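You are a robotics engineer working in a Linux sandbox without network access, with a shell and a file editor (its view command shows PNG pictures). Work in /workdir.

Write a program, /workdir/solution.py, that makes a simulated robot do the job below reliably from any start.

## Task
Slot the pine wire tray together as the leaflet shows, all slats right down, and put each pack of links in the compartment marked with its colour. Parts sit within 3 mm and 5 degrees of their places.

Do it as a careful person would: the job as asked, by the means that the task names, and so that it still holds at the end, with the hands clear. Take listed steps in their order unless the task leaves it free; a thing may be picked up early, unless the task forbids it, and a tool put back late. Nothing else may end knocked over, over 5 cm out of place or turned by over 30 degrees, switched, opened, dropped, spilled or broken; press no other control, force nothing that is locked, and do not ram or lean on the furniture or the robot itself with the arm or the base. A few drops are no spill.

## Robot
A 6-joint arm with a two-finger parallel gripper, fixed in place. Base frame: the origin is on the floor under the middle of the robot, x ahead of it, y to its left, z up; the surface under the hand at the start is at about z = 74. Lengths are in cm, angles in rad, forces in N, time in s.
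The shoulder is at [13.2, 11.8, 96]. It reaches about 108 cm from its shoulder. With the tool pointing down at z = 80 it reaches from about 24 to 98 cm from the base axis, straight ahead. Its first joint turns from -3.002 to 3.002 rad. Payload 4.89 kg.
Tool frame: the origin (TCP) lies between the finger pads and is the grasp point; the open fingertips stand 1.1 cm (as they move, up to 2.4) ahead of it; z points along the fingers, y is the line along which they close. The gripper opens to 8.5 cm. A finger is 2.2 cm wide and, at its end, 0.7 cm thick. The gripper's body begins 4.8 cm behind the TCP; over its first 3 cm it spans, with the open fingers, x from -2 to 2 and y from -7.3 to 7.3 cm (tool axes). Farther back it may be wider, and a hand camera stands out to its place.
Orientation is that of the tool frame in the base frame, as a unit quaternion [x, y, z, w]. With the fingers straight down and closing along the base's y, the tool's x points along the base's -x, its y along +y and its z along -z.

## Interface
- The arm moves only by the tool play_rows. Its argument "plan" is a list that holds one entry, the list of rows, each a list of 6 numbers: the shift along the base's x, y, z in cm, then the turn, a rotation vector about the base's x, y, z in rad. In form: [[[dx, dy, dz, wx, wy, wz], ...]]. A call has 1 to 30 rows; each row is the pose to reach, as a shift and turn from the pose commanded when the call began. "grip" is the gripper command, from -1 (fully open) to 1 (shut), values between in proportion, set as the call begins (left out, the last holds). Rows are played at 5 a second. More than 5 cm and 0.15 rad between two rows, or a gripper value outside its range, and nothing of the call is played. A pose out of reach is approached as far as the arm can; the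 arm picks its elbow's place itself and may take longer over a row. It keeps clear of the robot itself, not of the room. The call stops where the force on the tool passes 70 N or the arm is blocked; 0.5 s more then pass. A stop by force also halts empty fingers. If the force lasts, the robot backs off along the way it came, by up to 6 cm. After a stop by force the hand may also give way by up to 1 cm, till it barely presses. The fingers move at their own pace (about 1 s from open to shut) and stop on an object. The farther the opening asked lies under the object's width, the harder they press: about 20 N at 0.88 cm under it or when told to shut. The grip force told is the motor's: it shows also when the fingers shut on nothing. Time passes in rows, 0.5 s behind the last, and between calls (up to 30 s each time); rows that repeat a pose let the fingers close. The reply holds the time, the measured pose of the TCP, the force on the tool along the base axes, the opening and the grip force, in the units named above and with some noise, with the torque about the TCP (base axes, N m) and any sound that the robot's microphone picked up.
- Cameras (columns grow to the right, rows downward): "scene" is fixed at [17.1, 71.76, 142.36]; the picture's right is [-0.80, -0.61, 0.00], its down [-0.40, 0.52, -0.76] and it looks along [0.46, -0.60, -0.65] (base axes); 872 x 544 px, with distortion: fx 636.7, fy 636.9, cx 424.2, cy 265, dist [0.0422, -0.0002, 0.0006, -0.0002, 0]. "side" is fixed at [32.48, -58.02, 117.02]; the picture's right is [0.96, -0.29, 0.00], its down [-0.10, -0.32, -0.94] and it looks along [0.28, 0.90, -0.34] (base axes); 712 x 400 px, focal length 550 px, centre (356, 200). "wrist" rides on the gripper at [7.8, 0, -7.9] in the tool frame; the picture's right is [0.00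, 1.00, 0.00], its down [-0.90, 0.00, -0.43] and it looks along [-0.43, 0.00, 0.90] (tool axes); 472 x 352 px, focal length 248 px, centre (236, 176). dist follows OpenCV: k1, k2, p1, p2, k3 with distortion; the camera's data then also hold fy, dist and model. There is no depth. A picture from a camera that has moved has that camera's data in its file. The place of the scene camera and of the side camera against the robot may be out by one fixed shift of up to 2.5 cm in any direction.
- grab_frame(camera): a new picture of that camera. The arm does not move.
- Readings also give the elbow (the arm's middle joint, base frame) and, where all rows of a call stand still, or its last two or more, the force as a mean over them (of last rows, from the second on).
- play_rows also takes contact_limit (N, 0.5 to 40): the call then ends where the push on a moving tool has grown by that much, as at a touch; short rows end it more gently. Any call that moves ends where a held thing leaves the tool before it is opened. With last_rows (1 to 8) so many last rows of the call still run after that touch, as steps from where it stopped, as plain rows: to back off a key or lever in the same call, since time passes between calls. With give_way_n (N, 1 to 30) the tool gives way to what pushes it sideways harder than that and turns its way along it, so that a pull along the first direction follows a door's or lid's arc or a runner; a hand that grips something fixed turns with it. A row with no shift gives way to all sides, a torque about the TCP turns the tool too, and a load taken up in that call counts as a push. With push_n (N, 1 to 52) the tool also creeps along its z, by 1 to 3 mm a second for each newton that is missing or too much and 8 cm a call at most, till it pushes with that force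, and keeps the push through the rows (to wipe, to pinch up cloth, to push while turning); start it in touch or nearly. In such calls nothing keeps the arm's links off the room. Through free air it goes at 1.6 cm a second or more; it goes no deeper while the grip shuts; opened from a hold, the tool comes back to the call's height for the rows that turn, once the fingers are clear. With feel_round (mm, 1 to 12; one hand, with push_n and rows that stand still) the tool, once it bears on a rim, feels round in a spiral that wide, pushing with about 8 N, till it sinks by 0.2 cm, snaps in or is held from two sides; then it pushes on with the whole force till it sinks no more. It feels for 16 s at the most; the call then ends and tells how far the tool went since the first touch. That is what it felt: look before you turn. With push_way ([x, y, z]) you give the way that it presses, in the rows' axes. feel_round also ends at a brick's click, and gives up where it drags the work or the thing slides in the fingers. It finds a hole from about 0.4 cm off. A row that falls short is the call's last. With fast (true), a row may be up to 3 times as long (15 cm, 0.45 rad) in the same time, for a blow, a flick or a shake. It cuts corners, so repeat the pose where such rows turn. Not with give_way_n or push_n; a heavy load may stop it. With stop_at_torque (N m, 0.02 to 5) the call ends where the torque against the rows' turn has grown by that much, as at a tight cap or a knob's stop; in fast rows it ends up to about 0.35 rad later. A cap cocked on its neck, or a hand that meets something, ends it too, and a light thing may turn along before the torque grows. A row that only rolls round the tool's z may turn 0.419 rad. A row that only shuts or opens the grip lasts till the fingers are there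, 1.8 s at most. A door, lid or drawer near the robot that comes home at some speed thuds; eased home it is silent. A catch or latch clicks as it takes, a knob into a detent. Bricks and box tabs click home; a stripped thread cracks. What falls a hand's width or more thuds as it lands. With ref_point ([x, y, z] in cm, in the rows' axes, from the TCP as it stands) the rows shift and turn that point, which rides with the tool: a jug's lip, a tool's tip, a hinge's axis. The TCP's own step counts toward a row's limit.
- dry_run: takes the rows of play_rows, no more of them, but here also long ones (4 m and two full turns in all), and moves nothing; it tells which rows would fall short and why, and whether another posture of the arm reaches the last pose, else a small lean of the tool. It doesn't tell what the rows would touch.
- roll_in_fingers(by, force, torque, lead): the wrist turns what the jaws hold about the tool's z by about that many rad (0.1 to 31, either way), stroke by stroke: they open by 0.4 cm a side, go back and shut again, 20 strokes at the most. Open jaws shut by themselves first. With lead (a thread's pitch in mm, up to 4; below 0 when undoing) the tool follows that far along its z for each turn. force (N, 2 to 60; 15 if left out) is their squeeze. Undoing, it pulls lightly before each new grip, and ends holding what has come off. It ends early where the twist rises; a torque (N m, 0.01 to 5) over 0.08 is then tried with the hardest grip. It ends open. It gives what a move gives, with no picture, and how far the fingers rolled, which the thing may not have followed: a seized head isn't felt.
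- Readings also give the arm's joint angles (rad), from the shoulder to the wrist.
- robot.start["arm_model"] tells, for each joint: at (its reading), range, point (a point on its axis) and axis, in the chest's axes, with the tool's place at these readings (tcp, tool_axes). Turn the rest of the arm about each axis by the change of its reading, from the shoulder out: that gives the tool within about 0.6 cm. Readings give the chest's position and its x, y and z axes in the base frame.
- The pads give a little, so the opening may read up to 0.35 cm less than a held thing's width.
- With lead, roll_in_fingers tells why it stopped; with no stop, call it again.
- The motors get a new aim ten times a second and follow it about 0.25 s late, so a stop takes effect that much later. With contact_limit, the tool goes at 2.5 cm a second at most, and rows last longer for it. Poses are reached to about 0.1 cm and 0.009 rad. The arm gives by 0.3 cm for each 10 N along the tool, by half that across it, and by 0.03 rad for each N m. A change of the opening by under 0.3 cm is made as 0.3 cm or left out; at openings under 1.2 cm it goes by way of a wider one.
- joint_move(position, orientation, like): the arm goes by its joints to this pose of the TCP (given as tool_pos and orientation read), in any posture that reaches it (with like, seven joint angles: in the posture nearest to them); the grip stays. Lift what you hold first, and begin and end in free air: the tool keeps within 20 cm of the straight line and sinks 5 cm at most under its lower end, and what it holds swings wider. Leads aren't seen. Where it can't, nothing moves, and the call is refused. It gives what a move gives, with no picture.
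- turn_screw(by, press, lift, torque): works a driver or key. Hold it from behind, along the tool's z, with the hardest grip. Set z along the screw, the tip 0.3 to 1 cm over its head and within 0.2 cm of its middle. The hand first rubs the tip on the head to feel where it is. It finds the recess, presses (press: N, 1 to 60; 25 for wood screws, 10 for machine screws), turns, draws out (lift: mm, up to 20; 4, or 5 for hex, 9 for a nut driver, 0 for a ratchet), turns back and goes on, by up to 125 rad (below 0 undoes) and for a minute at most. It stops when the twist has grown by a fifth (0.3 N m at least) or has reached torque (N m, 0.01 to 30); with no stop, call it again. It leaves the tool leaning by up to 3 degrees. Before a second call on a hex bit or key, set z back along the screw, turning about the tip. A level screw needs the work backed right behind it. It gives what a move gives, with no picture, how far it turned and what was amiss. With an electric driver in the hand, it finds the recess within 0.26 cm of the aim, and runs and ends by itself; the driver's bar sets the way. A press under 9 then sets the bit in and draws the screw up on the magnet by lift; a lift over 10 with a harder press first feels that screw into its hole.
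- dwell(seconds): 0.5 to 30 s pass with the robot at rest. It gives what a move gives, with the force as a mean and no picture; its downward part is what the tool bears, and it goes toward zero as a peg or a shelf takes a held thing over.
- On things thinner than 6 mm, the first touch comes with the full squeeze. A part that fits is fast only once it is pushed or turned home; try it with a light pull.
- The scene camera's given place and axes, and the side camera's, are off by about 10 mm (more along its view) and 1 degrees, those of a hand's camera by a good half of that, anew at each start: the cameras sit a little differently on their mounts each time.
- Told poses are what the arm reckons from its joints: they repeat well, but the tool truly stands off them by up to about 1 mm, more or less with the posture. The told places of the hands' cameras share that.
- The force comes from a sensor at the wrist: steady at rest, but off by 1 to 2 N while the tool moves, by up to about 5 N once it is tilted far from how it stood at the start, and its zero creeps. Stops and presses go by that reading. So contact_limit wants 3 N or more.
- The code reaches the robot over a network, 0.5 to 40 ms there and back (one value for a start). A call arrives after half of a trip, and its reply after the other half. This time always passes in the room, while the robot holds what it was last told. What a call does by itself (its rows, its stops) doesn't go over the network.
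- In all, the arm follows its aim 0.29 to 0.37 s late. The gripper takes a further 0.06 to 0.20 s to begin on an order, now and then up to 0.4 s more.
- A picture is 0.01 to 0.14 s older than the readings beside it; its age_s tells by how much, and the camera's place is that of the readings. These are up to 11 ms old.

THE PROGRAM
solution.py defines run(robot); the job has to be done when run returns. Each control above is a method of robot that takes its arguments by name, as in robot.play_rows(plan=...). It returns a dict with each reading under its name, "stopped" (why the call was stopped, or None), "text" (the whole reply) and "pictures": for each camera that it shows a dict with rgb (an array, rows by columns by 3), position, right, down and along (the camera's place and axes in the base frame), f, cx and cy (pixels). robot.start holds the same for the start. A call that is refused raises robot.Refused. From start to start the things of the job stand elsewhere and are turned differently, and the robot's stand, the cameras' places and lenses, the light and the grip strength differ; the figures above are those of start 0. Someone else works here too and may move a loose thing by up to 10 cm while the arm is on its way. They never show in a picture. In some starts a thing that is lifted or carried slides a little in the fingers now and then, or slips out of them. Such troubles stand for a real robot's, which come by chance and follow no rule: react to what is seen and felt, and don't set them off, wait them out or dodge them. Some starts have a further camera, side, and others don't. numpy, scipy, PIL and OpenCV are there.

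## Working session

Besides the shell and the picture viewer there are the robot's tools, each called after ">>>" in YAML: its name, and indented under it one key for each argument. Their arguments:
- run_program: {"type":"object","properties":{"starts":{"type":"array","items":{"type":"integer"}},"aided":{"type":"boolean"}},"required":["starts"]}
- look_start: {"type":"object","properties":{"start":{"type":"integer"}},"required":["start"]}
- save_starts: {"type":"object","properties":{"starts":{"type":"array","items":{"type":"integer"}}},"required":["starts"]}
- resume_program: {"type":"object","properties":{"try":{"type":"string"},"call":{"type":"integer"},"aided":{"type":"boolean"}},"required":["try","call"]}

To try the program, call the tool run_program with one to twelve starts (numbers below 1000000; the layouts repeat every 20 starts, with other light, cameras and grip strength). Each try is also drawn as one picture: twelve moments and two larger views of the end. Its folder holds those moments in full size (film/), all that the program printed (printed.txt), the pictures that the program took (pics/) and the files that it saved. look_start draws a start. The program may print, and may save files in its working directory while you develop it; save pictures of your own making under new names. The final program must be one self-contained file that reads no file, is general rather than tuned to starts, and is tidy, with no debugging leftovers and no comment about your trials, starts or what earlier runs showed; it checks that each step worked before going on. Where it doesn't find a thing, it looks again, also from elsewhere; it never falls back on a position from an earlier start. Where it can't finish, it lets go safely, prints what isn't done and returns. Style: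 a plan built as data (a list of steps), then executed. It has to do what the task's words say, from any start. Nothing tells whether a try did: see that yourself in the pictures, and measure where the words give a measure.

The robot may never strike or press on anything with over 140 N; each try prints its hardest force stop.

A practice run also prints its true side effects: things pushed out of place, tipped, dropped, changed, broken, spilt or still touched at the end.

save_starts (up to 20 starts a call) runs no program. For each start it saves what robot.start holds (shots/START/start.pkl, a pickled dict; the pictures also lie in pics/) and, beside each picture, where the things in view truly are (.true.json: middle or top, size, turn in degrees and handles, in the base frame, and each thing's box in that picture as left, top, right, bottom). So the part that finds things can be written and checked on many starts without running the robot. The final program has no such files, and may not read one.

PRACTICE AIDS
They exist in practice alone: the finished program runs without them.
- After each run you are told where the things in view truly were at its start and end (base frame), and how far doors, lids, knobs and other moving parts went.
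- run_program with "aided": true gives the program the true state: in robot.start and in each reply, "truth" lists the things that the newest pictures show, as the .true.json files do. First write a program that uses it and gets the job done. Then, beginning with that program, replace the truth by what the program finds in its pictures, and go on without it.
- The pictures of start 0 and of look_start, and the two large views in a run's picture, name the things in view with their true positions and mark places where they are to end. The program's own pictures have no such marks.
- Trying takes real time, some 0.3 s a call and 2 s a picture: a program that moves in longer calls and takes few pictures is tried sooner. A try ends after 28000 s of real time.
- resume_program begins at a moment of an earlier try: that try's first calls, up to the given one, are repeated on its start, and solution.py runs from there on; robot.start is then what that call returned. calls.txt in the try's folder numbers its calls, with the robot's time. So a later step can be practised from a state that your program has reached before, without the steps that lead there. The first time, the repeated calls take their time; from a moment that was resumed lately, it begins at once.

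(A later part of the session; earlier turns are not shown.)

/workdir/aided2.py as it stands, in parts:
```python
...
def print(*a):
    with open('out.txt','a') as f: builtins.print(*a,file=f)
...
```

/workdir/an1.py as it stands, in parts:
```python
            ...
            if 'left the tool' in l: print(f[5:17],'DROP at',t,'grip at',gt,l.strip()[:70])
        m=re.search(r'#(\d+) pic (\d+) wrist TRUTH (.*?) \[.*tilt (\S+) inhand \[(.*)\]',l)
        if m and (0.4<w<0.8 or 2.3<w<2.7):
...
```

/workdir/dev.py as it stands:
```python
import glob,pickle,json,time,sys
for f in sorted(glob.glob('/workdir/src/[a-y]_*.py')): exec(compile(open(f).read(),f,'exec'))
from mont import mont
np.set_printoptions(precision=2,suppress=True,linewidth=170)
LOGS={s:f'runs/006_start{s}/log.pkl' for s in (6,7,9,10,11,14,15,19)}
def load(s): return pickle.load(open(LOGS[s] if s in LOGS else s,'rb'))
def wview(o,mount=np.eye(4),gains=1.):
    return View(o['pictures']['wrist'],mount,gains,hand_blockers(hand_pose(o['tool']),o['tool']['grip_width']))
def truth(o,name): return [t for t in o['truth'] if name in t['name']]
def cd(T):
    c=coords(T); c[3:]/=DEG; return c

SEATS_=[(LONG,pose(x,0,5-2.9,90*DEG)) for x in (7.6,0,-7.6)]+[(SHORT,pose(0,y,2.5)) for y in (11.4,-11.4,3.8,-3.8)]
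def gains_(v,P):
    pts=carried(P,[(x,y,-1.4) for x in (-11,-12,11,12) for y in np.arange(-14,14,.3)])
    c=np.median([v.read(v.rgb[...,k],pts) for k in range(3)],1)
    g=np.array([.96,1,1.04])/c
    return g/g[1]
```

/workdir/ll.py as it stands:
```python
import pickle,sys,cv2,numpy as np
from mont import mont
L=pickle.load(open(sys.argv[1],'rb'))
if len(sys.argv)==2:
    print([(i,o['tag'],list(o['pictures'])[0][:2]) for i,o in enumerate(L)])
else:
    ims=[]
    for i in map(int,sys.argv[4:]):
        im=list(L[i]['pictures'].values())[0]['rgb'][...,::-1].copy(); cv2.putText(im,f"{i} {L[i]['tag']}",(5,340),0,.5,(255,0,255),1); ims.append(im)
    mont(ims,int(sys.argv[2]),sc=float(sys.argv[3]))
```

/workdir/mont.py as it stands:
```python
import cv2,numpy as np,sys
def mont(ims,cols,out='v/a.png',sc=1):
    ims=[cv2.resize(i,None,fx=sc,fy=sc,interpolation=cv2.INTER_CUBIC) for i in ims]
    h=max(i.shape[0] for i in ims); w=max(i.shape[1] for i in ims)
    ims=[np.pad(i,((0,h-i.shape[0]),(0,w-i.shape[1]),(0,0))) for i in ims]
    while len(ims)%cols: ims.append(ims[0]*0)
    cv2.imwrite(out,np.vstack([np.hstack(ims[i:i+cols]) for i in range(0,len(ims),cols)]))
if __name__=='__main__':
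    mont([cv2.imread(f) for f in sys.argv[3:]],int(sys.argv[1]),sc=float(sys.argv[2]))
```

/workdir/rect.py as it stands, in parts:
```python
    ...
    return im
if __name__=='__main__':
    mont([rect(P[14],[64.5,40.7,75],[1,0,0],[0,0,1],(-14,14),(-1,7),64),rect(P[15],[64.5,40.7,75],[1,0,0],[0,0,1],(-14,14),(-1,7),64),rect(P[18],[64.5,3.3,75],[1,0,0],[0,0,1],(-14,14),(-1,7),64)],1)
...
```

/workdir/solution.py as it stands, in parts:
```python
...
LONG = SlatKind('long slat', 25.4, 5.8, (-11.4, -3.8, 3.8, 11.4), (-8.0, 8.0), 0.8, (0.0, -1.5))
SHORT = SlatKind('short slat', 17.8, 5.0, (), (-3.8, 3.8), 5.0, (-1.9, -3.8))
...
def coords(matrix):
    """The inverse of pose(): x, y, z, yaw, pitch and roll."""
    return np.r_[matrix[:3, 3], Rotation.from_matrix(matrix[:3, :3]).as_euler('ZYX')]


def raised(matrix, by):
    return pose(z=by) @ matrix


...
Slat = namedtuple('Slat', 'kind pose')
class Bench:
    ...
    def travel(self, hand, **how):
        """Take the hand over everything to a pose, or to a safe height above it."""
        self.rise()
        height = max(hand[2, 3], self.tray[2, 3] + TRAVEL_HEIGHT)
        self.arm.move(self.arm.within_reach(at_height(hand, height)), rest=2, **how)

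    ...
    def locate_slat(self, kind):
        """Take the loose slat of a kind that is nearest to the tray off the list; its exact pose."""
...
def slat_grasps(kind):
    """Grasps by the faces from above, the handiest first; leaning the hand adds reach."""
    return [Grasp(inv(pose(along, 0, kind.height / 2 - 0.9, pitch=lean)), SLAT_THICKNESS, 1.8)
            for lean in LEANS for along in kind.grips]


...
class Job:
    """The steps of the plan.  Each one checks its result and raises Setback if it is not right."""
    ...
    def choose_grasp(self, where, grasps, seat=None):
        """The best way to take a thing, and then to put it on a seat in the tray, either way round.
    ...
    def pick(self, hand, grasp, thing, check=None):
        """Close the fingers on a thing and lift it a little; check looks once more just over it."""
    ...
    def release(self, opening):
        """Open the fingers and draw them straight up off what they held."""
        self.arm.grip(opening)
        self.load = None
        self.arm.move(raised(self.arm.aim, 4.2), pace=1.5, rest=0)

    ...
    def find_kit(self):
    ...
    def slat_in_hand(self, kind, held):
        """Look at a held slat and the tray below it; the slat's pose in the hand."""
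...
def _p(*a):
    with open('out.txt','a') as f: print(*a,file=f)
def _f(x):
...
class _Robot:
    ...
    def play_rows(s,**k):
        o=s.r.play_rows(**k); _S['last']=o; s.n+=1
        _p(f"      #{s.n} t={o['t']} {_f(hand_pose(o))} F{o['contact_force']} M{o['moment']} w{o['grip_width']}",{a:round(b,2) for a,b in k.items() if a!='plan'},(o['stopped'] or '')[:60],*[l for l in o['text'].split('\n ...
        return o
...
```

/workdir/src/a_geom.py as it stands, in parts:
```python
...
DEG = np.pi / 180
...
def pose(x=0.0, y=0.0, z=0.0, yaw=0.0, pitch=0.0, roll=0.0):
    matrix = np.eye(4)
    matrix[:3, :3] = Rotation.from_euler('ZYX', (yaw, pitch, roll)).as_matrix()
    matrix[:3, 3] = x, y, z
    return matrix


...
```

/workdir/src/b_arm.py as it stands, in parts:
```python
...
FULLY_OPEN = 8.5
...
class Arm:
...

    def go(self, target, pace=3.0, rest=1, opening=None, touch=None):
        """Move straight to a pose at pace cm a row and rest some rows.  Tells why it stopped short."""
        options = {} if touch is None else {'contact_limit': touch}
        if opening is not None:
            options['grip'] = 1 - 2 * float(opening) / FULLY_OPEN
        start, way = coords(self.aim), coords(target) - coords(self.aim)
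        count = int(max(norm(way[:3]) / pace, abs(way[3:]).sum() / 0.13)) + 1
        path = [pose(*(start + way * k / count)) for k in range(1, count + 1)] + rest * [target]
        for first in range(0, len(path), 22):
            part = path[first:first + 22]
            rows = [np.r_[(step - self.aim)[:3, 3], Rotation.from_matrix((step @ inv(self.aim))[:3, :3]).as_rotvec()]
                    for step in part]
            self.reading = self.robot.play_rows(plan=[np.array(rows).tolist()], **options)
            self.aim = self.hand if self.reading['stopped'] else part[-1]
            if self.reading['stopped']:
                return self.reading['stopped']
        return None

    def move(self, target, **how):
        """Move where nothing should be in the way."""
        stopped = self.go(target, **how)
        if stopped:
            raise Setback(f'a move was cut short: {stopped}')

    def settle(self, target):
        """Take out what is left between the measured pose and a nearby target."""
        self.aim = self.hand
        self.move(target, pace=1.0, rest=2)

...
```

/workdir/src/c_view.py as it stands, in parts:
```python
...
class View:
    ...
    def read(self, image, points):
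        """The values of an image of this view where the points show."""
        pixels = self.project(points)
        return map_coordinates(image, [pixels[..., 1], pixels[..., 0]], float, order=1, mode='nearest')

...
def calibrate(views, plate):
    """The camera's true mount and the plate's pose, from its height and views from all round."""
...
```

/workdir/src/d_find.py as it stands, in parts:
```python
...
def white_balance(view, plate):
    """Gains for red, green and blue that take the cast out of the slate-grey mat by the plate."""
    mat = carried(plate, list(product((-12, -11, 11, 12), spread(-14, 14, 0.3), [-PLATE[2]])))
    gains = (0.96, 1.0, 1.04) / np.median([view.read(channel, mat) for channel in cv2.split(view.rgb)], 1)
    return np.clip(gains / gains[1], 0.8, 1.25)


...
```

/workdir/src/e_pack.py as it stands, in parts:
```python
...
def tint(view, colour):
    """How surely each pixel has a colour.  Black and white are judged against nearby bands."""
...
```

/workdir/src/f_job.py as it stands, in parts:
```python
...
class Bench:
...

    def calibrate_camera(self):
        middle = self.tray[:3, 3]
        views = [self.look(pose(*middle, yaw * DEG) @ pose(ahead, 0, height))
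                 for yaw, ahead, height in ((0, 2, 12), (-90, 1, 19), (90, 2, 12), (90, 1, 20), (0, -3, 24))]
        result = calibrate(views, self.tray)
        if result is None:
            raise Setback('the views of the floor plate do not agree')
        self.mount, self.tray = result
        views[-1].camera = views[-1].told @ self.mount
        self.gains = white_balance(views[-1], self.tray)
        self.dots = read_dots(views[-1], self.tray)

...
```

```bash
cd /workdir && f(){ sed 's/TRUTH//; s/notched slat//; s/stopped in row.*/STOP/; s/^ *//; s/contact_limit/cl/' | cut -c1-170; }; sed -n 548,612p runs/010_start2/out.txt | f
```

```text
#277 t=452.3 <66.47 23.40 87.96|-1.7 -0.1 0.0> F[0.4, 0.1, 0.2] M[-0.02, 0.03, 0.0] w8.47 {'grip': -1.0} 
#278 pic 61 wrist  long  [70.4, 31.0, 78.5] yaw 90.0 tilt 0 inhand [ 3.68  7.71 -9.47]
= fit_pack green (<62.39 18.47 75.94|-0.2 5.3 -0.0> 0.91)
= locate_pack green <62.39 18.47 75.94|-0.2 5.3 -0.0>
>> choose_grasp <62.39 18.47 75.94|-0.2 0.0 0.0> (..) <-3.80 7.60 1.12|90.0 0.0 0.0>
= choose_grasp (0.00 (<0.00 0.00 -1.95|0.0 0.0 0.0> 2.60 3.60) <62.39 18.47 77.89|-0.2 0.0 0.0> <-3.80 7.60 1.12|-90.0 0.0 0.0>)
>> pick <62.39 18.47 77.89|-0.2 0.0 0.0> (<0.00 0.00 -1.95|0.0 0.0 0.0> 2.60 3.60) green _
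#279 t=454.6 <62.40 18.51 87.37|-0.5 -0.1 0.1> F[1.1, 0.0, 0.1] M[0.02, 0.15, 0.02] w3.6 {'grip': 0.15} 
#280 t=456.3 <62.39 18.52 82.37|-0.5 -0.1 0.1> F[0.5, 0.2, 0.3] M[-0.04, 0.09, 0.01] w3.6 {} 
>> check_pack_still_there green <62.39 18.47 75.94|-0.2 5.3 -0.0>
#281 pic 62 wrist  green link pack [62.5, 18.5, 76.1] yaw 0.0 tilt 0 inhand [ 0.1  -0.03 -6.27]
= fit_pack green (<62.42 18.48 75.93|-0.1 5.3 0.0> 0.88)
#282 t=459.0 <62.39 18.52 77.92|-0.5 -0.1 0.1> F[0.9, 0.2, 0.8] M[-0.01, 0.13, 0.01] w3.6 {'cl': 7} 
#283 t=460.2 <62.34 18.43 77.82|0.1 -0.1 0.1> F[0.4, 0.1, 0.6] M[-0.01, 0.06, 0.0] w3.6 {} 
#284 t=462.5 <62.34 18.43 77.83|0.1 -0.1 0.1> F[0.9, -0.2, 0.5] M[0.02, 0.16, -0.01] w2.55 {'grip': 1.0} 
#285 t=464.0 <62.34 18.44 82.35|0.1 -0.1 0.1> F[0.5, 0.1, -1.1] M[-0.03, 0.06, -0.01] w2.55 {} 
#286 t=465.2 <62.31 18.44 87.25|0.1 -0.1 0.1> F[0.7, -0.4, -0.7] M[0.04, 0.1, -0.02] w2.55 {} 
#287 t=468.7 <74.05 38.56 87.32|-89.1 0.2 -0.1> F[0.3, -0.5, -0.4] M[0.06, 0.02, 0.0] w2.55 {} 
#288 pic 63 wrist  green link pack [74.0, 38.5, 85.6] yaw -89.0 tilt 0 inhand [ 0.07 -0.05 -1.72]
= fit_pack green (<74.05 38.29 85.37|-89.1 0.2 -0.1> 0.33)
= fit_edges (<78.05 31.06 76.30|0.7 0.0 0.0> 0.95)
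#289 t=470.1 <74.14 38.60 84.72|-89.1 0.2 -0.1> F[0.9, 0.6, 0.2] M[-0.09, 0.14, 0.01] w2.55 {} 
#290 t=471.3 <74.13 38.63 84.60|-89.0 -0.0 0.3> F[0.4, -0.1, -0.3] M[0.02, 0.06, 0.01] w2.55 {} 
#291 t=474.2 <74.15 38.64 79.70|-89.0 -0.0 0.3> F[0.8, -0.2, -0.2] M[0.04, 0.12, 0.0] w2.55 {'cl': 6} 
>> release 3.10
#292 t=476.0 <74.15 38.65 79.70|-89.0 -0.0 0.3> F[0.7, -0.6, 0.4] M[0.08, 0.1, 0.0] w3.11 {'grip': 0.27} 
#293 t=477.3 <74.14 38.61 83.93|-89.0 -0.0 0.3> F[0.4, -0.2, -0.4] M[0.05, 0.07, -0.02] w3.11 {} 
>> pack_in_place green
#294 t=478.3 <74.14 38.60 87.28|-89.0 -0.0 0.3> F[0.8, 0.1, -0.9] M[-0.02, 0.11, -0.01] w3.11 {} 
#295 t=479.8 <74.20 31.59 88.41|-89.1 -0.4 0.2> F[0.6, -0.1, 0.4] M[0.01, 0.1, 0.0] w8.5 {'grip': -1.0} 
#296 pic 64 wrist  long  [78.0, 31.0, 78.5] yaw 90.0 tilt 0 inhand [ 0.58  3.75 -9.93]
= fit_edges (<78.00 31.05 76.30|0.6 0.0 0.0> 0.89)
= fit_pack green (<74.31 38.49 77.42|95.9 0.0 0.0> 0.74)
= pack_in_place green False
>> locate_pack green
#297 t=481.4 <69.74 33.98 89.39|-84.2 -0.4 0.2> F[1.3, -0.7, 0.0] M[0.1, 0.18, 0.0] w8.5 {'grip': -1.0} 
#298 pic 65 wrist  long  [70.4, 31.0, 78.5] yaw 90.0 tilt 0 inhand [  2.95   0.31 -10.91]
#299 t=483.1 <79.69 35.04 89.39|-84.2 -0.1 0.1> F[0.3, -0.2, 0.1] M[0.03, 0.05, 0.01] w8.5 {'grip': -1.0} 
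#300 pic 66 wrist  short  [78.0, 34.8, 78.9] yaw -90.0 tilt 0 inhand [  0.05  -1.72 -10.49]
= fit_pack green (<74.10 38.57 77.19|-89.9 10.0 -0.0> 0.73)
= fit_pack white (<74.53 30.49 76.71|83.4 21.7 20.5> 0.44)
= fit_pack red (<81.77 38.81 77.62|-87.1 6.1 0.1> 0.93)
= locate_pack green <74.10 38.57 77.19|-89.9 10.0 -0.0>
>> choose_grasp <74.10 38.57 77.19|-89.9 0.0 0.0> (..) <-3.80 7.60 1.12|90.0 0.0 0.0>
= choose_grasp (0.45 (<0.80 0.00 -1.95|0.0 0.0 0.0> 2.60 3.60) <74.10 39.37 79.14|-89.9 0.0 0.0> <-3.80 7.60 1.12|-90.0 0.0 0.0>)
>> choose_grasp <74.10 38.57 77.19|-89.9 0.0 0.0> (..)
= choose_grasp (0.46 (<0.80 0.00 -1.95|0.0 0.0 0.0> 2.60 3.60) <74.10 39.37 79.14|-89.9 0.0 0.0> None)
>> pick <74.10 39.37 79.14|-89.9 0.0 0.0> (<0.80 0.00 -1.95|0.0 0.0 0.0> 2.60 3.60) green _
#301 t=485.9 <74.08 39.38 87.31|-89.6 -0.1 0.1> F[0.9, -0.4, -0.1] M[0.06, 0.15, 0.01] w3.64 {'grip': 0.15} 
#302 t=487.3 <74.10 39.38 83.58|-89.6 -0.1 0.1> F[0.7, -0.3, -0.2] M[0.05, 0.11, 0.01] w3.64 {} 
>> check_pack_still_there green <74.10 38.57 77.19|-89.9 10.0 -0.0>
#303 pic 67 wrist  green link pack [74.2, 38.5, 77.5] yaw -89.0 tilt 0 inhand [ 0.87  0.09 -6.08]
= fit_pack green (<74.16 38.43 77.16|-90.6 10.0 -0.1> 0.57)
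#304 t=490.0 <74.10 39.38 79.71|-89.6 -0.2 -0.0> F[1.0, -0.2, 1.3] M[0.03, 0.16, 0.02] w3.64 {'cl': 7} STOP
!! pick a move was cut short: STOP
!! stock_pack a move was cut short: STOP
>> recover
>> release 4.44
#305 t=491.9 <74.12 39.39 79.72|-89.6 -0.2 -0.0> F[2.3, 0.5, 0.6] M[-0.04, 0.13, 0.0] w4.2 {'grip': -0.04} 
#306 t=493.1 <74.11 39.30 83.73|-89.7 0.1 -0.1> F[0.7, -3.5, -3.3] M[0.15, 0.18, -0.07] w4.23 {} 
#307 t=494.2 <74.07 39.33 87.15|-89.7 0.0 0.0> F[1.0, -3.6, -3.8] M[0.19, 0.18, -0.05] w4.23 {} 
>> stock_pack green
>> locate_pack green
>> survey
#308 t=499.8 <72.04 31.04 100.12|0.0 0.5 0.2> F[2.2, 0.7, -3.9] M[-0.1, 0.1, -0.13] w4.38 {'grip': -1.0}  heard: thud
```

```bash
cd /workdir && cat > t8.py <<'E'
from dev import *
import re
def setup(run):
    L=load(f'runs/{run}/log.pkl')
    txt=open(f'runs/{run}/out.txt').read()
    cv=[wview(o) for o in L if o['tag']=='calibrate_camera'][-5:]
    m=re.search(r'= calibrate \(<(.*?)> <(.*?)>',txt)
    c=np.array(m.group(2).replace('|',' ').split(),float); c[3:]*=DEG
    mount,plate=calibrate(cv,pose(*c))
    cv[-1].camera=cv[-1].told@mount
    return L,mount,plate,white_balance(cv[-1],plate)
if __name__=='__main__':
    ims=[]
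    for run,ks in (('010_start2',(62,64)),('010_start3',()),('010_start8',())):
        L,mount,plate,g=setup(run)
        if not ks:
            txt=open(f'runs/{run}/out.txt').read()
            ks=[int(re.search(r'pic (\d+)',txt[txt.index('>> pack_in_place green'):]).group(1))]
        for k in ks:
            v=wview(L[k],mount,g)
            ims.append(v.rgb[...,::-1].astype(np.uint8))
            ims.append((np.dstack([0*v.pale,tint(v,'green'),tint(v,'band')])*255).astype(np.uint8))
    mont(ims,4,sc=1)
E
python t8.py; for s in 3 8 17; do grep -B4 "pack_in_place .* False" runs/010_start$s/out.txt | cut -c1-150; done
```

```text
      #329 t=529.7 <69.08 21.46 88.56|-89.4 -0.1 0.2> F[-0.8, 1.3, -1.1] M[-0.17, -0.09, 0.01] w8.51 {'grip': -1.0} 
      #330 pic 71 wrist TRUTH long notched slat [65.4, 21.0, 78.5] yaw 90.0 tilt 0 inhand [  0.4   -3.73 -10.04]
   = fit_edges (<72.96 21.02 76.38|0.4 0.0 0.0> 0.90)
   = fit_pack green (<69.09 28.66 77.50|94.8 0.0 0.0> 0.73)
   = pack_in_place green False
      #300 t=517.9 <84.33 26.49 88.45|-89.4 0.4 0.1> F[0.3, 0.2, -0.5] M[-0.04, 0.03, -0.01] w8.5 {'grip': -1.0} 
      #301 pic 64 wrist TRUTH long notched slat [88.1, 25.9, 78.5] yaw -89.0 tilt 0 inhand [ 0.7   3.75 -9.95]
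   = fit_edges (<88.14 25.96 76.38|0.7 0.0 0.0> 0.88)
   = fit_pack green (<84.37 33.46 77.51|94.8 0.0 0.0> 0.71)
   = pack_in_place green False
      #274 t=435.5 <71.68 16.60 88.51|-89.8 -0.0 0.2> F[0.3, 0.3, -1.3] M[-0.02, 0.07, 0.01] w8.52 {'grip': -1.0} 
      #275 pic 59 wrist TRUTH long notched slat [67.9, 16.0, 78.5] yaw 90.0 tilt 0 inhand [  0.59  -3.81 -10.  ]
   = fit_edges (<67.87 15.94 76.37|0.5 0.0 0.0> 0.92)
   = fit_pack red (<71.27 23.55 77.50|90.8 0.0 0.0> 0.94)
   = pack_in_place red False
```

View /workdir/v/a.png

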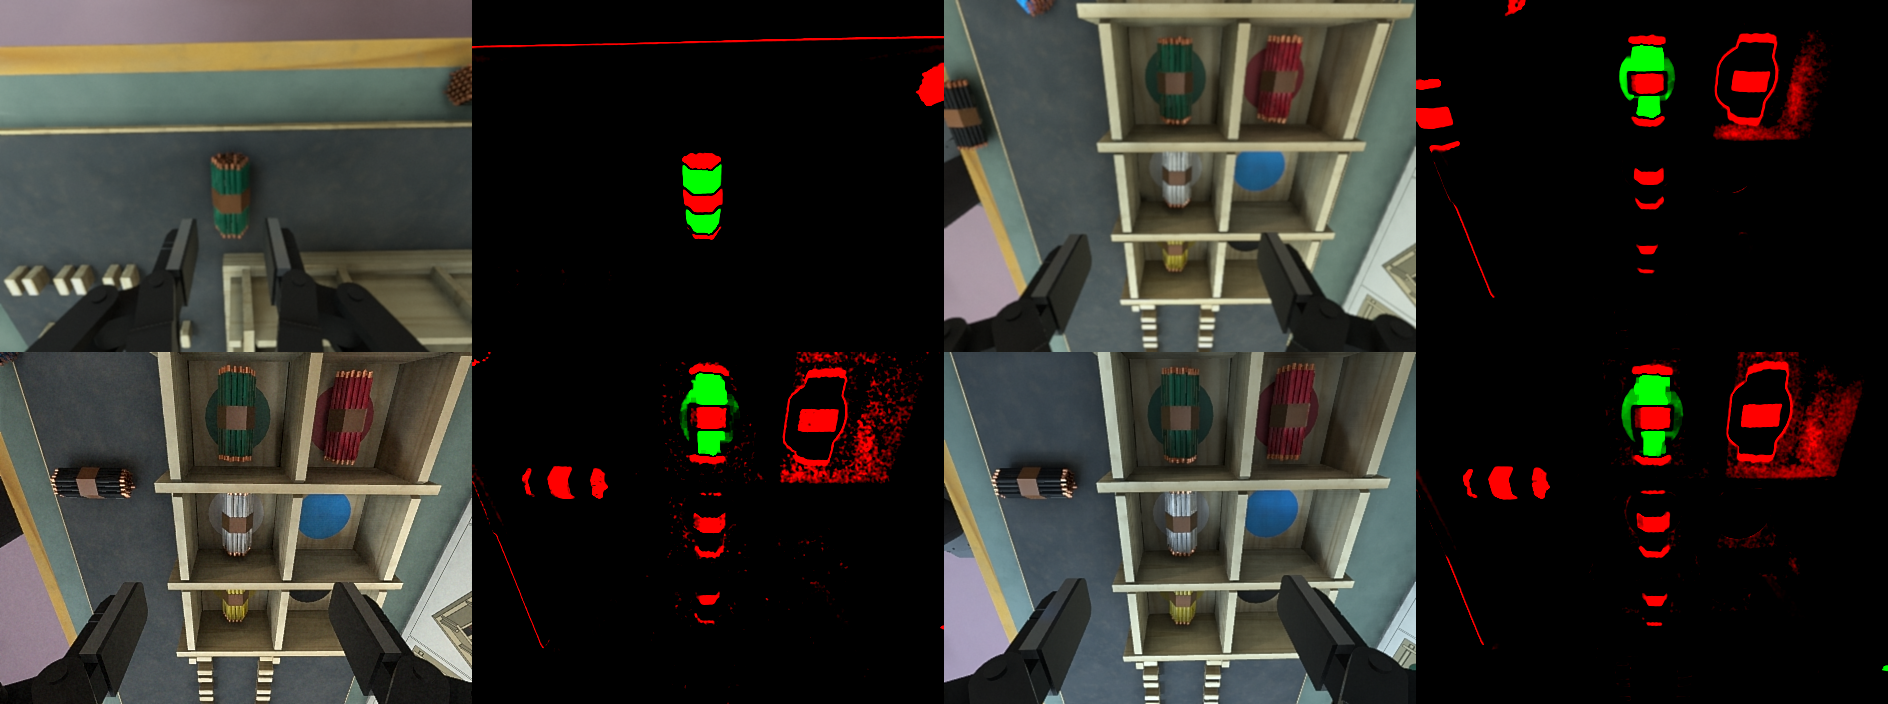

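```bash
cd /workdir && f(){ sed 's/TRUTH//; s/notched slat//; s/stopped in row.*/STOP/; s/^ *//; s/contact_limit/cl/' | cut -c1-170; }; grep -B28 "pack_in_place red False" runs/010_start17/out.txt | f | head -27; python - <<'E'
from dev import *
L=load('runs/010_start17/log.pkl')
for k in (57,58,59,60): print(k,[(t['name'][:9],t['centre'],t['yaw'],t['tilt']) for t in L[k]['truth'] if 'red link' in t['name'] or 'plate' in t['name']])
print(L[59]['truth'][0])
E
python mont.py 2 1 runs/010_start{6,10,12,15}/film/11*.png
```

```text
= choose_grasp (0.00 (<0.00 0.00 -1.95|0.0 0.0 0.0> 2.60 3.60) <52.52 13.48 78.00|0.3 0.0 0.0> <3.80 7.60 1.12|-90.0 0.0 0.0>)
>> pick <52.52 13.48 78.00|0.3 0.0 0.0> (<0.00 0.00 -1.95|0.0 0.0 0.0> 2.60 3.60) red _
#258 t=411.0 <52.50 13.53 87.39|0.2 -0.2 -0.0> F[0.6, -0.1, -1.0] M[0.01, 0.11, 0.02] w3.6 {'grip': 0.15} 
#259 t=412.6 <52.50 13.55 82.49|0.2 -0.2 -0.0> F[0.2, -0.4, -1.0] M[0.06, 0.05, 0.04] w3.6 {} 
>> check_pack_still_there red <52.52 13.48 76.05|0.3 -0.2 0.0>
#260 pic 57 wrist  red link pack [52.5, 13.5, 76.1] yaw 0.0 tilt 0 inhand [-0.03 -0.05 -6.39]
= fit_pack red (<52.52 13.51 76.05|0.5 -0.2 0.0> 0.97)
#261 t=415.3 <52.53 13.55 78.01|0.2 -0.2 -0.0> F[0.1, -0.5, -0.6] M[0.07, 0.03, 0.05] w3.6 {'cl': 7} 
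#262 t=416.5 <52.48 13.43 77.99|0.2 0.3 -0.1> F[0.1, -0.3, -0.7] M[0.04, 0.03, 0.01] w3.6 {} 
#263 t=418.5 <52.57 13.47 78.00|0.2 0.3 -0.1> F[0.0, 0.1, -0.4] M[0.02, 0.06, 0.02] w2.56 {'grip': 1.0} 
#264 t=419.9 <52.50 13.44 82.52|0.2 0.3 -0.1> F[0.5, -0.3, -2.1] M[0.05, 0.1, 0.01] w2.56 {} 
#265 t=421.1 <52.47 13.45 87.33|0.2 0.3 -0.1> F[0.2, -0.5, -2.0] M[0.09, 0.05, 0.0] w2.56 {} 
#266 t=424.7 <71.47 23.62 87.35|-89.4 0.0 0.0> F[0.2, -0.2, -1.9] M[0.02, 0.05, 0.02] w2.56 {} 
#267 pic 58 wrist  red link pack [71.4, 23.7, 85.5] yaw -89.0 tilt 6 inhand [-0.08 -0.07 -1.85]
= fit_pack red (<71.47 23.62 85.40|-89.4 0.0 0.0> 0.48)
= fit_edges (<67.87 15.96 76.37|0.5 0.0 0.0> 0.92)
#268 t=425.9 <71.59 23.58 84.78|-89.4 0.0 0.0> F[0.1, -0.3, -1.2] M[0.05, 0.03, 0.02] w2.56 {} 
#269 t=427.1 <71.59 23.58 84.76|-89.9 -0.1 -0.1> F[0.4, -0.4, -1.5] M[0.08, 0.07, 0.02] w2.56 {} 
#270 t=429.9 <71.62 23.55 79.84|-89.9 0.0 0.0> F[-0.3, -0.2, -1.0] M[0.04, -0.01, 0.01] w2.56 {'cl': 6} 
>> release 3.10
#271 t=431.9 <71.62 23.55 79.84|-89.9 0.0 0.0> F[0.1, 0.0, -0.4] M[0.01, 0.05, 0.01] w3.12 {'grip': 0.27} 
#272 t=433.1 <71.64 23.55 83.99|-89.9 0.0 0.0> F[-0.2, -0.3, -1.4] M[0.07, -0.02, 0.0] w3.12 {} 
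>> pack_in_place red
#273 t=434.1 <71.62 23.56 87.36|-89.9 0.0 0.0> F[0.3, -0.2, -1.5] M[0.06, 0.06, 0.0] w3.12 {} 
#274 t=435.5 <71.68 16.60 88.51|-89.8 -0.0 0.2> F[0.3, 0.3, -1.3] M[-0.02, 0.07, 0.01] w8.52 {'grip': -1.0} 
#275 pic 59 wrist  long  [67.9, 16.0, 78.5] yaw 90.0 tilt 0 inhand [  0.59  -3.81 -10.  ]
= fit_edges (<67.87 15.94 76.37|0.5 0.0 0.0> 0.92)
57 [('red link ', [52.5, 13.5, 76.1], 0.0, 0)]
58 [('red link ', [71.4, 23.7, 85.5], -89.0, 6)]
59 [('red link ', [71.3, 23.6, 77.5], -90.0, 0)]
60 [('red link ', [71.3, 23.6, 77.5], -90.0, 0)]
{'name': 'long notched slat', 'centre': [75.5, 16.0, 78.5], 'size': [25.4, 0.6, 5.8], 'yaw': -90.0, 'tilt': 0, 'foot_top_z': [75.6, 81.4]}
```

View /workdir/v/a.png

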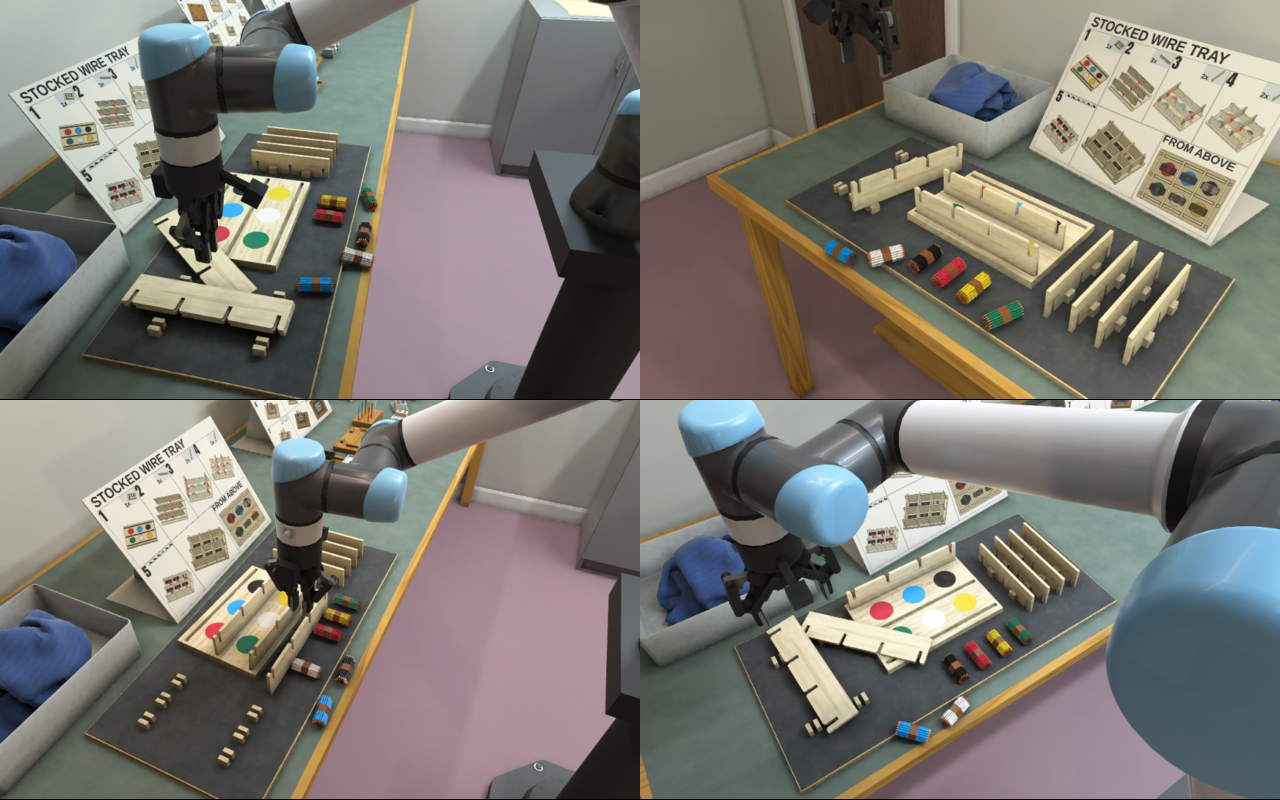

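```bash
cd /workdir && cat runs/007_start7/out.txt | cut -c1-170 | head -30; echo; cat runs/008_start7/out.txt | cut -c1-170 | head -30; python -c "import mujoco" 2>&1 | tail -1
```

```text
0.6 2.44 [69.49, 50.61, 77.45] [0.9, -0.4, 2.7]
0.6 2.44 [69.5, 50.61, 77.44] [-1.1, -1.6, 6.7]
2.6 2.4 [69.51, 50.55, 77.42] [-0.5, -0.2, 3.4]
2.6 2.4 [69.51, 50.56, 77.42] [-1.8, -0.8, 7.4]
5.8 1.96 [69.48, 50.57, 76.96] [-0.1, 0.1, 3.0]
5.8 1.96 [69.48, 50.58, 76.95] [-1.8, -0.3, 8.1]
8.5 1.12 [69.45, 50.56, 76.1] [0.5, -0.3, 2.7]
8.5 1.12 [69.45, 50.58, 76.08] [-0.7, 0.0, 7.7]
green over t=429.1 [-0.1  0.  10. ] [69.2, 33.7, 77.5] -90.0 0 [76.4, 78.6] F [0.5, 0.3, -0.5] [-0.02, 0.07, 0.0] w 3.27 0.1 []
[69.24, 33.63, 79.74] [0.3, 0.4, 3.9]
green grip t=435.9 [-0.1  0.   2.1] [69.2, 33.7, 77.5] -90.0 0 [76.4, 78.6] F [0.1, 0.2, 3.0] [0.05, 0.08, 0.02] w 2.55 36.4 []
[69.21, 33.64, 79.64] [0.1, 0.2, 3.0]
green lift t=438.4 [-0.1 -0.   2.1] [69.2, 33.7, 85.4] -90.0 0 [84.3, 86.5] F [0.5, 0.3, -1.3] [-0.02, 0.07, -0.01] w 2.55 37.1 []
green moved t=441.6 [-0.   0.   2.1] [57.5, 38.1, 85.1] 180.0 0 [83.9, 86.2] F [0.4, 0.1, -1.0] [0.01, 0.05, -0.01] w 2.55 37.0 []
green put t=447.9 [-0.1 -0.  12. ] [57.6, 38.0, 76.1] 180.0 0 [75.0, 77.2] F [0.6, 0.3, -0.7] [-0.02, 0.09, 0.0] w 3.34 0.0 []
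white over t=451.1 [ 0.1  0.1 10. ] [69.1, 25.9, 77.5] 89.0 0 [76.4, 78.6] F [0.5, 0.2, -0.8] [-0.03, 0.08, 0.02] w 3.34 0.1 []
[69.19, 26.07, 79.72] [0.6, 1.6, 4.8]
white grip t=457.8 [ 0.1 -0.   2.1] [69.2, 26.0, 77.5] 90.0 0 [76.4, 78.6] F [0.4, 0.2, 2.4] [0.05, 0.2, 0.04] w 2.55 18.2 []
[69.19, 26.06, 79.59] [0.4, 0.2, 2.4]
white lift t=460.2 [ 0.1 -0.   2.1] [69.2, 25.9, 85.4] 90.0 0 [84.3, 86.6] F [0.5, 0.4, -1.4] [-0.03, 0.07, 0.0] w 2.55 19.3 []
white moved t=463.4 [ 0.  -0.1  2.1] [57.4, 26.0, 85.0] 0.0 0 [83.9, 86.2] F [0.7, -0.2, -1.5] [0.06, 0.11, 0.01] w 2.55 19.0 []
white put t=469.5 [ 0.1 -0.1 12.1] [57.4, 26.0, 76.1] 0.0 0 [75.0, 77.2] F [-0.1, 0.3, -1.2] [-0.03, -0.01, 0.0] w 3.27 0.1 []
short pulled t=480.2 [-1.9 -0.1  1.8] [73.0, 37.4, 86.9] -90.0 0 [84.4, 89.4] F [1.0, 0.1, -1.2] [0.01, 0.15, 0.01] w 0.61 35.3 []
short flat t=488.9 [-1.7 -0.  12.3] [69.1, 66.8, 76.5] -91.0 0 [74.0, 79.0] F [0.0, -0.9, -1.7] [0.22, 0.02, 0.0] w 3.99 0.0 []
top edge towards 1.0
short edge t=496.6 [-0.2  0.6  1.8] [69.1, 67.2, 76.5] -90.0 19 [74.0, 78.9] F [0.2, -0.5, -0.6] [0.16, 0.02, 0.03] w 0.61 35.4 []
short edge lift t=499.3 [-0.2  0.6  1.8] [69.1, 67.2, 85.4] -90.0 19 [83.0, 87.9] F [-0.1, -0.1, -1.9] [0.1, 0.0, -0.01] w 0.61 36.6 []
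short rolled t=502.1 [-0.2  0.6  1.8] [69.5, 54.6, 86.1] -91.0 64 [84.7, 87.5] F [-1.4, -1.0, -3.5] [0.47, -0.03, -0.17] w 0.61 35.4 []
short lean t=505.9 [-0.2  0.   1.9] [69.8, 54.7, 83.2] -88.0 65 [81.7, 84.7] F [-1.0, -1.8, -3.6] [0.54, -0.03, -0.12] w 0.61 35.6 []
short open t=508.4 [-0.1 -4.6  9.7] [69.9, 59.8, 75.7] 90.0 108 [74.2, 77.2] F [-0.9, -1.8, -3.5] [0.56, -0.01, -0.1] w 5.47 0.0 []
```

```bash
cd /workdir && python ll.py runs/010_start15/log.pkl | cut -c500-1500; python ll.py runs/010_start10/log.pkl | cut -c500-1300; python ll.py runs/010_start6/log.pkl | cut -c500-1300; python - <<'E'
from dev import *
ims=[]
for s,ks in ((15,(15,17,27,31,32)),(10,(23,27,28)),(6,(19,21,23,25))):
    L=load(f'runs/010_start{s}/log.pkl')
    for k in ks:
        im=L[k]['pictures']['wrist']['rgb'][...,::-1].copy(); cv2.putText(im,f"{s}:{k}",(5,340),0,.5,(255,0,255),1); ims.append(im)
mont(ims,4)
E
```

```text
lat', 'wr'), (20, 'pick', 'wr'), (21, 'slat_in_hand', 'wr'), (22, 'slat_in_hand', 'wr'), (23, 'locate_slat', 'wr'), (24, 'survey', 'wr'), (25, 'survey', 'wr'), (26, 'survey', 'wr'), (27, 'survey', 'wr'), (28, 'survey', 'wr'), (29, 'survey', 'wr'), (30, 'survey', 'wr'), (31, 'survey', 'wr'), (32, 'survey', 'wr'), (33, 'survey', 'wr'), (34, 'survey', 'wr'), (35, 'survey', 'wr'), (36, 'survey', 'wr'), (37, 'locate_slat', 'wr'), (38, 'survey', 'wr'), (39, 'survey', 'wr'), (40, 'survey', 'wr'), (41, 'survey', 'wr'), (42, 'survey', 'wr'), (43, 'survey', 'wr'), (44, 'survey', 'wr'), (45, 'survey', 'wr'), (46, 'survey', 'wr'), (47, 'survey', 'wr'), (48, 'survey', 'wr'), (49, 'survey', 'wr'), (50, 'survey', 'wr'), (51, 'locate_slat', 'wr'), (52, 'survey', 'wr'), (53, 'survey', 'wr'), (54, 'survey', 'wr'), (55, 'survey', 'wr'), (56, 'survey', 'wr'), (57, 'survey', 'wr'), (58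, 'survey', 'wr'), (59, 'survey', 'wr'), (60, 'survey', 'wr'), (61, 'survey', 'wr'), (62, 'survey', 'wr'), (63, 'survey', 'w
lat', 'wr'), (20, 'pick', 'wr'), (21, 'slat_in_hand', 'wr'), (22, 'slat_in_hand', 'wr'), (23, 'survey', 'wr'), (24, 'survey', 'wr'), (25, 'survey', 'wr'), (26, 'survey', 'wr'), (27, 'survey', 'wr'), (28, 'survey', 'wr'), (29, 'survey', 'wr'), (30, 'survey', 'wr'), (31, 'survey', 'wr'), (32, 'survey', 'wr'), (33, 'survey', 'wr'), (34, 'survey', 'wr'), (35, 'locate_slat', 'wr'), (36, 'pick', 'wr'), (37, 'slat_in_hand', 'wr'), (38, 'slat_in_hand', 'wr'), (39, 'survey', 'wr'), (40, 'survey', 'wr'), (41, 'survey', 'wr'), (42, 'survey', 'wr'), (43, 'survey', 'wr'), (44, 'survey', 'wr'), (45, 'survey', 'wr'), (46, 'survey', 'wr'), (47, 'survey', 'wr'), (48, 'survey', 'wr'), (49, 'survey', 'wr'), (50, 'survey', 'wr'), (51, 'survey', 'wr'), (52, 'survey', 'wr'), (53, 'survey', 'wr'), (54, 'survey', 
lat', 'wr'), (20, 'pick', 'wr'), (21, 'slat_in_hand', 'wr'), (22, 'locate_slat', 'wr'), (23, 'survey', 'wr'), (24, 'survey', 'wr'), (25, 'survey', 'wr'), (26, 'survey', 'wr'), (27, 'survey', 'wr'), (28, 'survey', 'wr'), (29, 'survey', 'wr'), (30, 'pick', 'wr'), (31, 'slat_in_hand', 'wr'), (32, 'slat_in_hand', 'wr')]
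```

View /workdir/v/a.png

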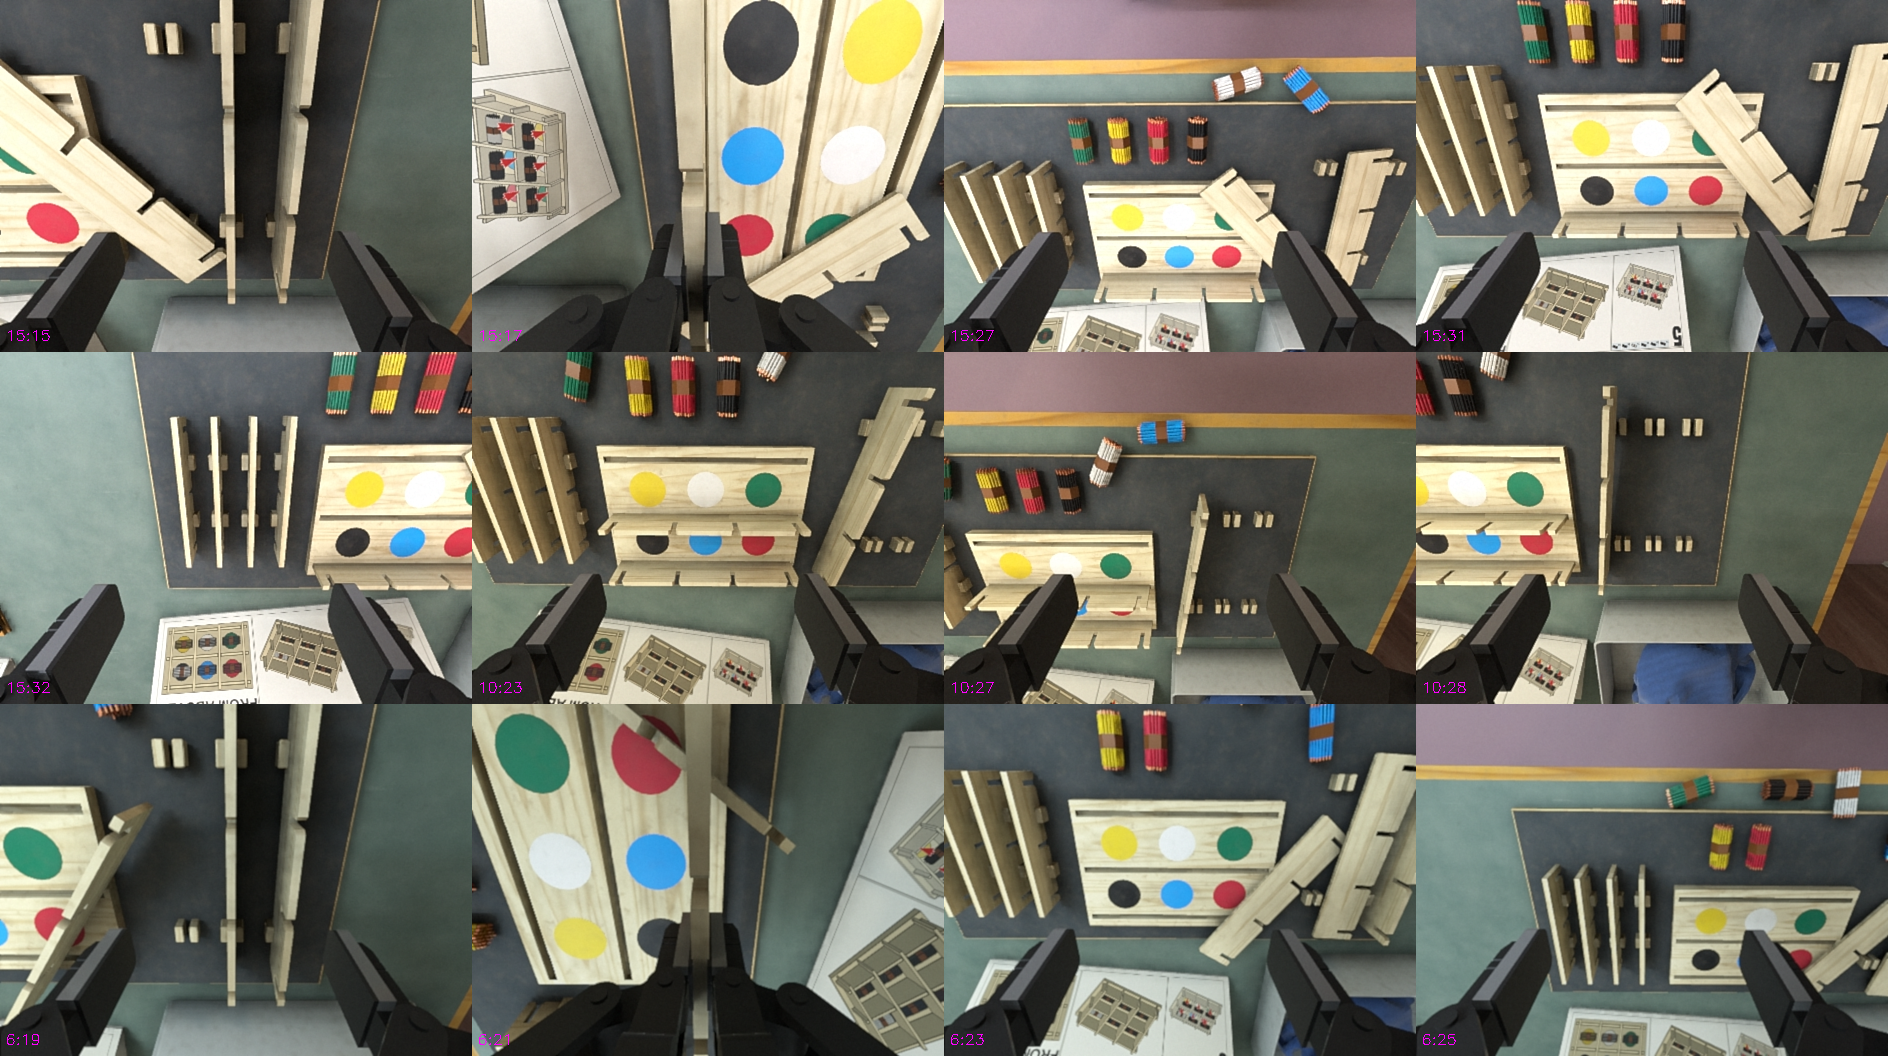

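```bash
cd /workdir && python - <<'E'
import re
p='src/b_arm.py'; s=open(p).read()
a=s.index("    def go(self, target"); b=s.index("    def move(self")
s=s[:a]+'''    def play(self, path, **options):
        """Go through some poses, one a row.  Tells why it stopped short, if it did."""
        for first in range(0, len(path), 30):
            part = path[first:first + 30]
            rows = [np.r_[(step - self.aim)[:3, 3], Rotation.from_matrix((step @ inv(self.aim))[:3, :3]).as_rotvec()]
                    for step in part]
            self.reading = self.robot.play_rows(plan=[np.array(rows).tolist()], **options)
            self.aim = self.hand if self.reading['stopped'] or 'push_n' in options else part[-1]
            if self.reading['stopped']:
                return self.reading['stopped']
        return None

    def go(self, target, pace=3.0, rest=1, opening=None, touch=None):
        """Move straight to a pose at pace cm a row and rest some rows.  Tells why it stopped short."""
        options = {} if touch is None else {'contact_limit': touch}
        if opening is not None:
            options['grip'] = 1 - 2 * float(opening) / FULLY_OPEN
        start, way = coords(self.aim), coords(target) - coords(self.aim)
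        count = int(max(norm(way[:3]) / pace, abs(way[3:]).sum() / 0.13)) + 1
        return self.play([pose(*(start + way * k / count)) for k in range(1, count + 1)] + rest * [target], **options)

'''+s[b:]
s=s.replace("range(0, len(path), 30)","range(0, len(path), 22)").replace("first + 30","first + 22")
open(p,'w').write(s)
E
cat build.sh; cat > exp1.py <<'E'

def _exp(robot):
    job=Job(robot); arm,bench=job.arm,job.bench
    job.find_kit()
    def trials(kind,seat,offs):
        where=bench.locate_slat(kind)
        _,grasp,hand,seat=job.choose_grasp(where,slat_grasps(kind),seat)
        job.pick(hand,grasp,kind); arm.move(raised(hand,2.5),pace=1.0,rest=0)
        bench.travel(bench.tray@seat@inv(grasp.held),pace=2.5)
        for off in offs+[None]:
          for how in 'ABC' if off else 'B':
            o=off or (0,0,0)
            arm.move(raised(bench.tray@seat@inv(grasp.held),kind.travel+1.2),pace=1,rest=2)
            job.slat_in_hand(kind,grasp.held); tray0=bench.tray
            home=bench.tray@seat@pose(o[0],o[1],0,o[2]*DEG)@inv(grasp.held)
            arm.settle(raised(home,kind.travel+1.0)); t0=arm.reading['t']; zs=[]
            arm.go(raised(home,-0.3),pace=0.3,rest=2,touch=6); zs.append(arm.hand[2,3]-home[2,3])
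            if how=='A':
                arm.go(raised(home,-1.4),pace=0.2,rest=2,touch=35); zs.append(arm.hand[2,3]-home[2,3])
            elif how=='B':
                for r in (0.12,0.25,0.38):
                    if zs[-1]<0.1: break
                    c=arm.aim
                    arm.play([pose(r*min(1,k/3,(20-k)/3)*np.cos(k*np.pi/6),r*min(1,k/3,(20-k)/3)*np.sin(k*np.pi/6))@c for k in range(1,21)]+[c],push_n=10,push_way=[0,0,-1])
                    zs.append(arm.hand[2,3]-home[2,3]); _p('TEXT',arm.reading['text'][:400].replace('\n',' / '))
            elif zs[-1]>0.1:
                arm.play([arm.aim]*3,push_n=20,push_way=[0,0,-1],feel_round=4); zs.append(arm.hand[2,3]-home[2,3]); _p('TEXT',arm.reading['text'][:400].replace('\n',' / '))
            _p('RES',kind.name[:5],o,how,np.round(zs,2),'F',arm.reading['contact_force'],'dxy',(arm.hand-home)[:2,3].round(2),'dt',round(arm.reading['t']-t0,1),'tray',_f(tray0),(arm.reading['stopped'] or '')[:60])
            if off:
                arm.move(raised(arm.aim,home[2,3]+kind.travel+1.2-arm.aim[2,3]),pace=0.7,rest=2); arm.aim=arm.hand
        job.release(1.6); arm.aim=arm.hand; bench.seated.append(Slat(kind,seat))
    offs=[(0.15,0,0),(0,0.15,0),(-0.27,0,0),(0,-0.27,0),(0.2,0.2,0.5),(0,0,1),(0.15,-0.15,-0.7)]
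    for x in (7.6,0,-7.6): trials(LONG,pose(x,0,2.1,90*DEG),offs if x==-7.6 else [])
    trials(SHORT,pose(0,11.4,2.5),[])
    trials(SHORT,pose(0,-11.4,2.5),offs)
_run=_exp
E
./build.sh; cat exp1.py >> solution.py
```

```text
#!/bin/bash
cd /workdir
if [ "$1" = final ]; then cat src/[a-y]_*.py > solution.py; else cat src/[a-z]_*.py > solution.py; fi
python -c "import solution" && wc -l solution.py
1071 solution.py
```

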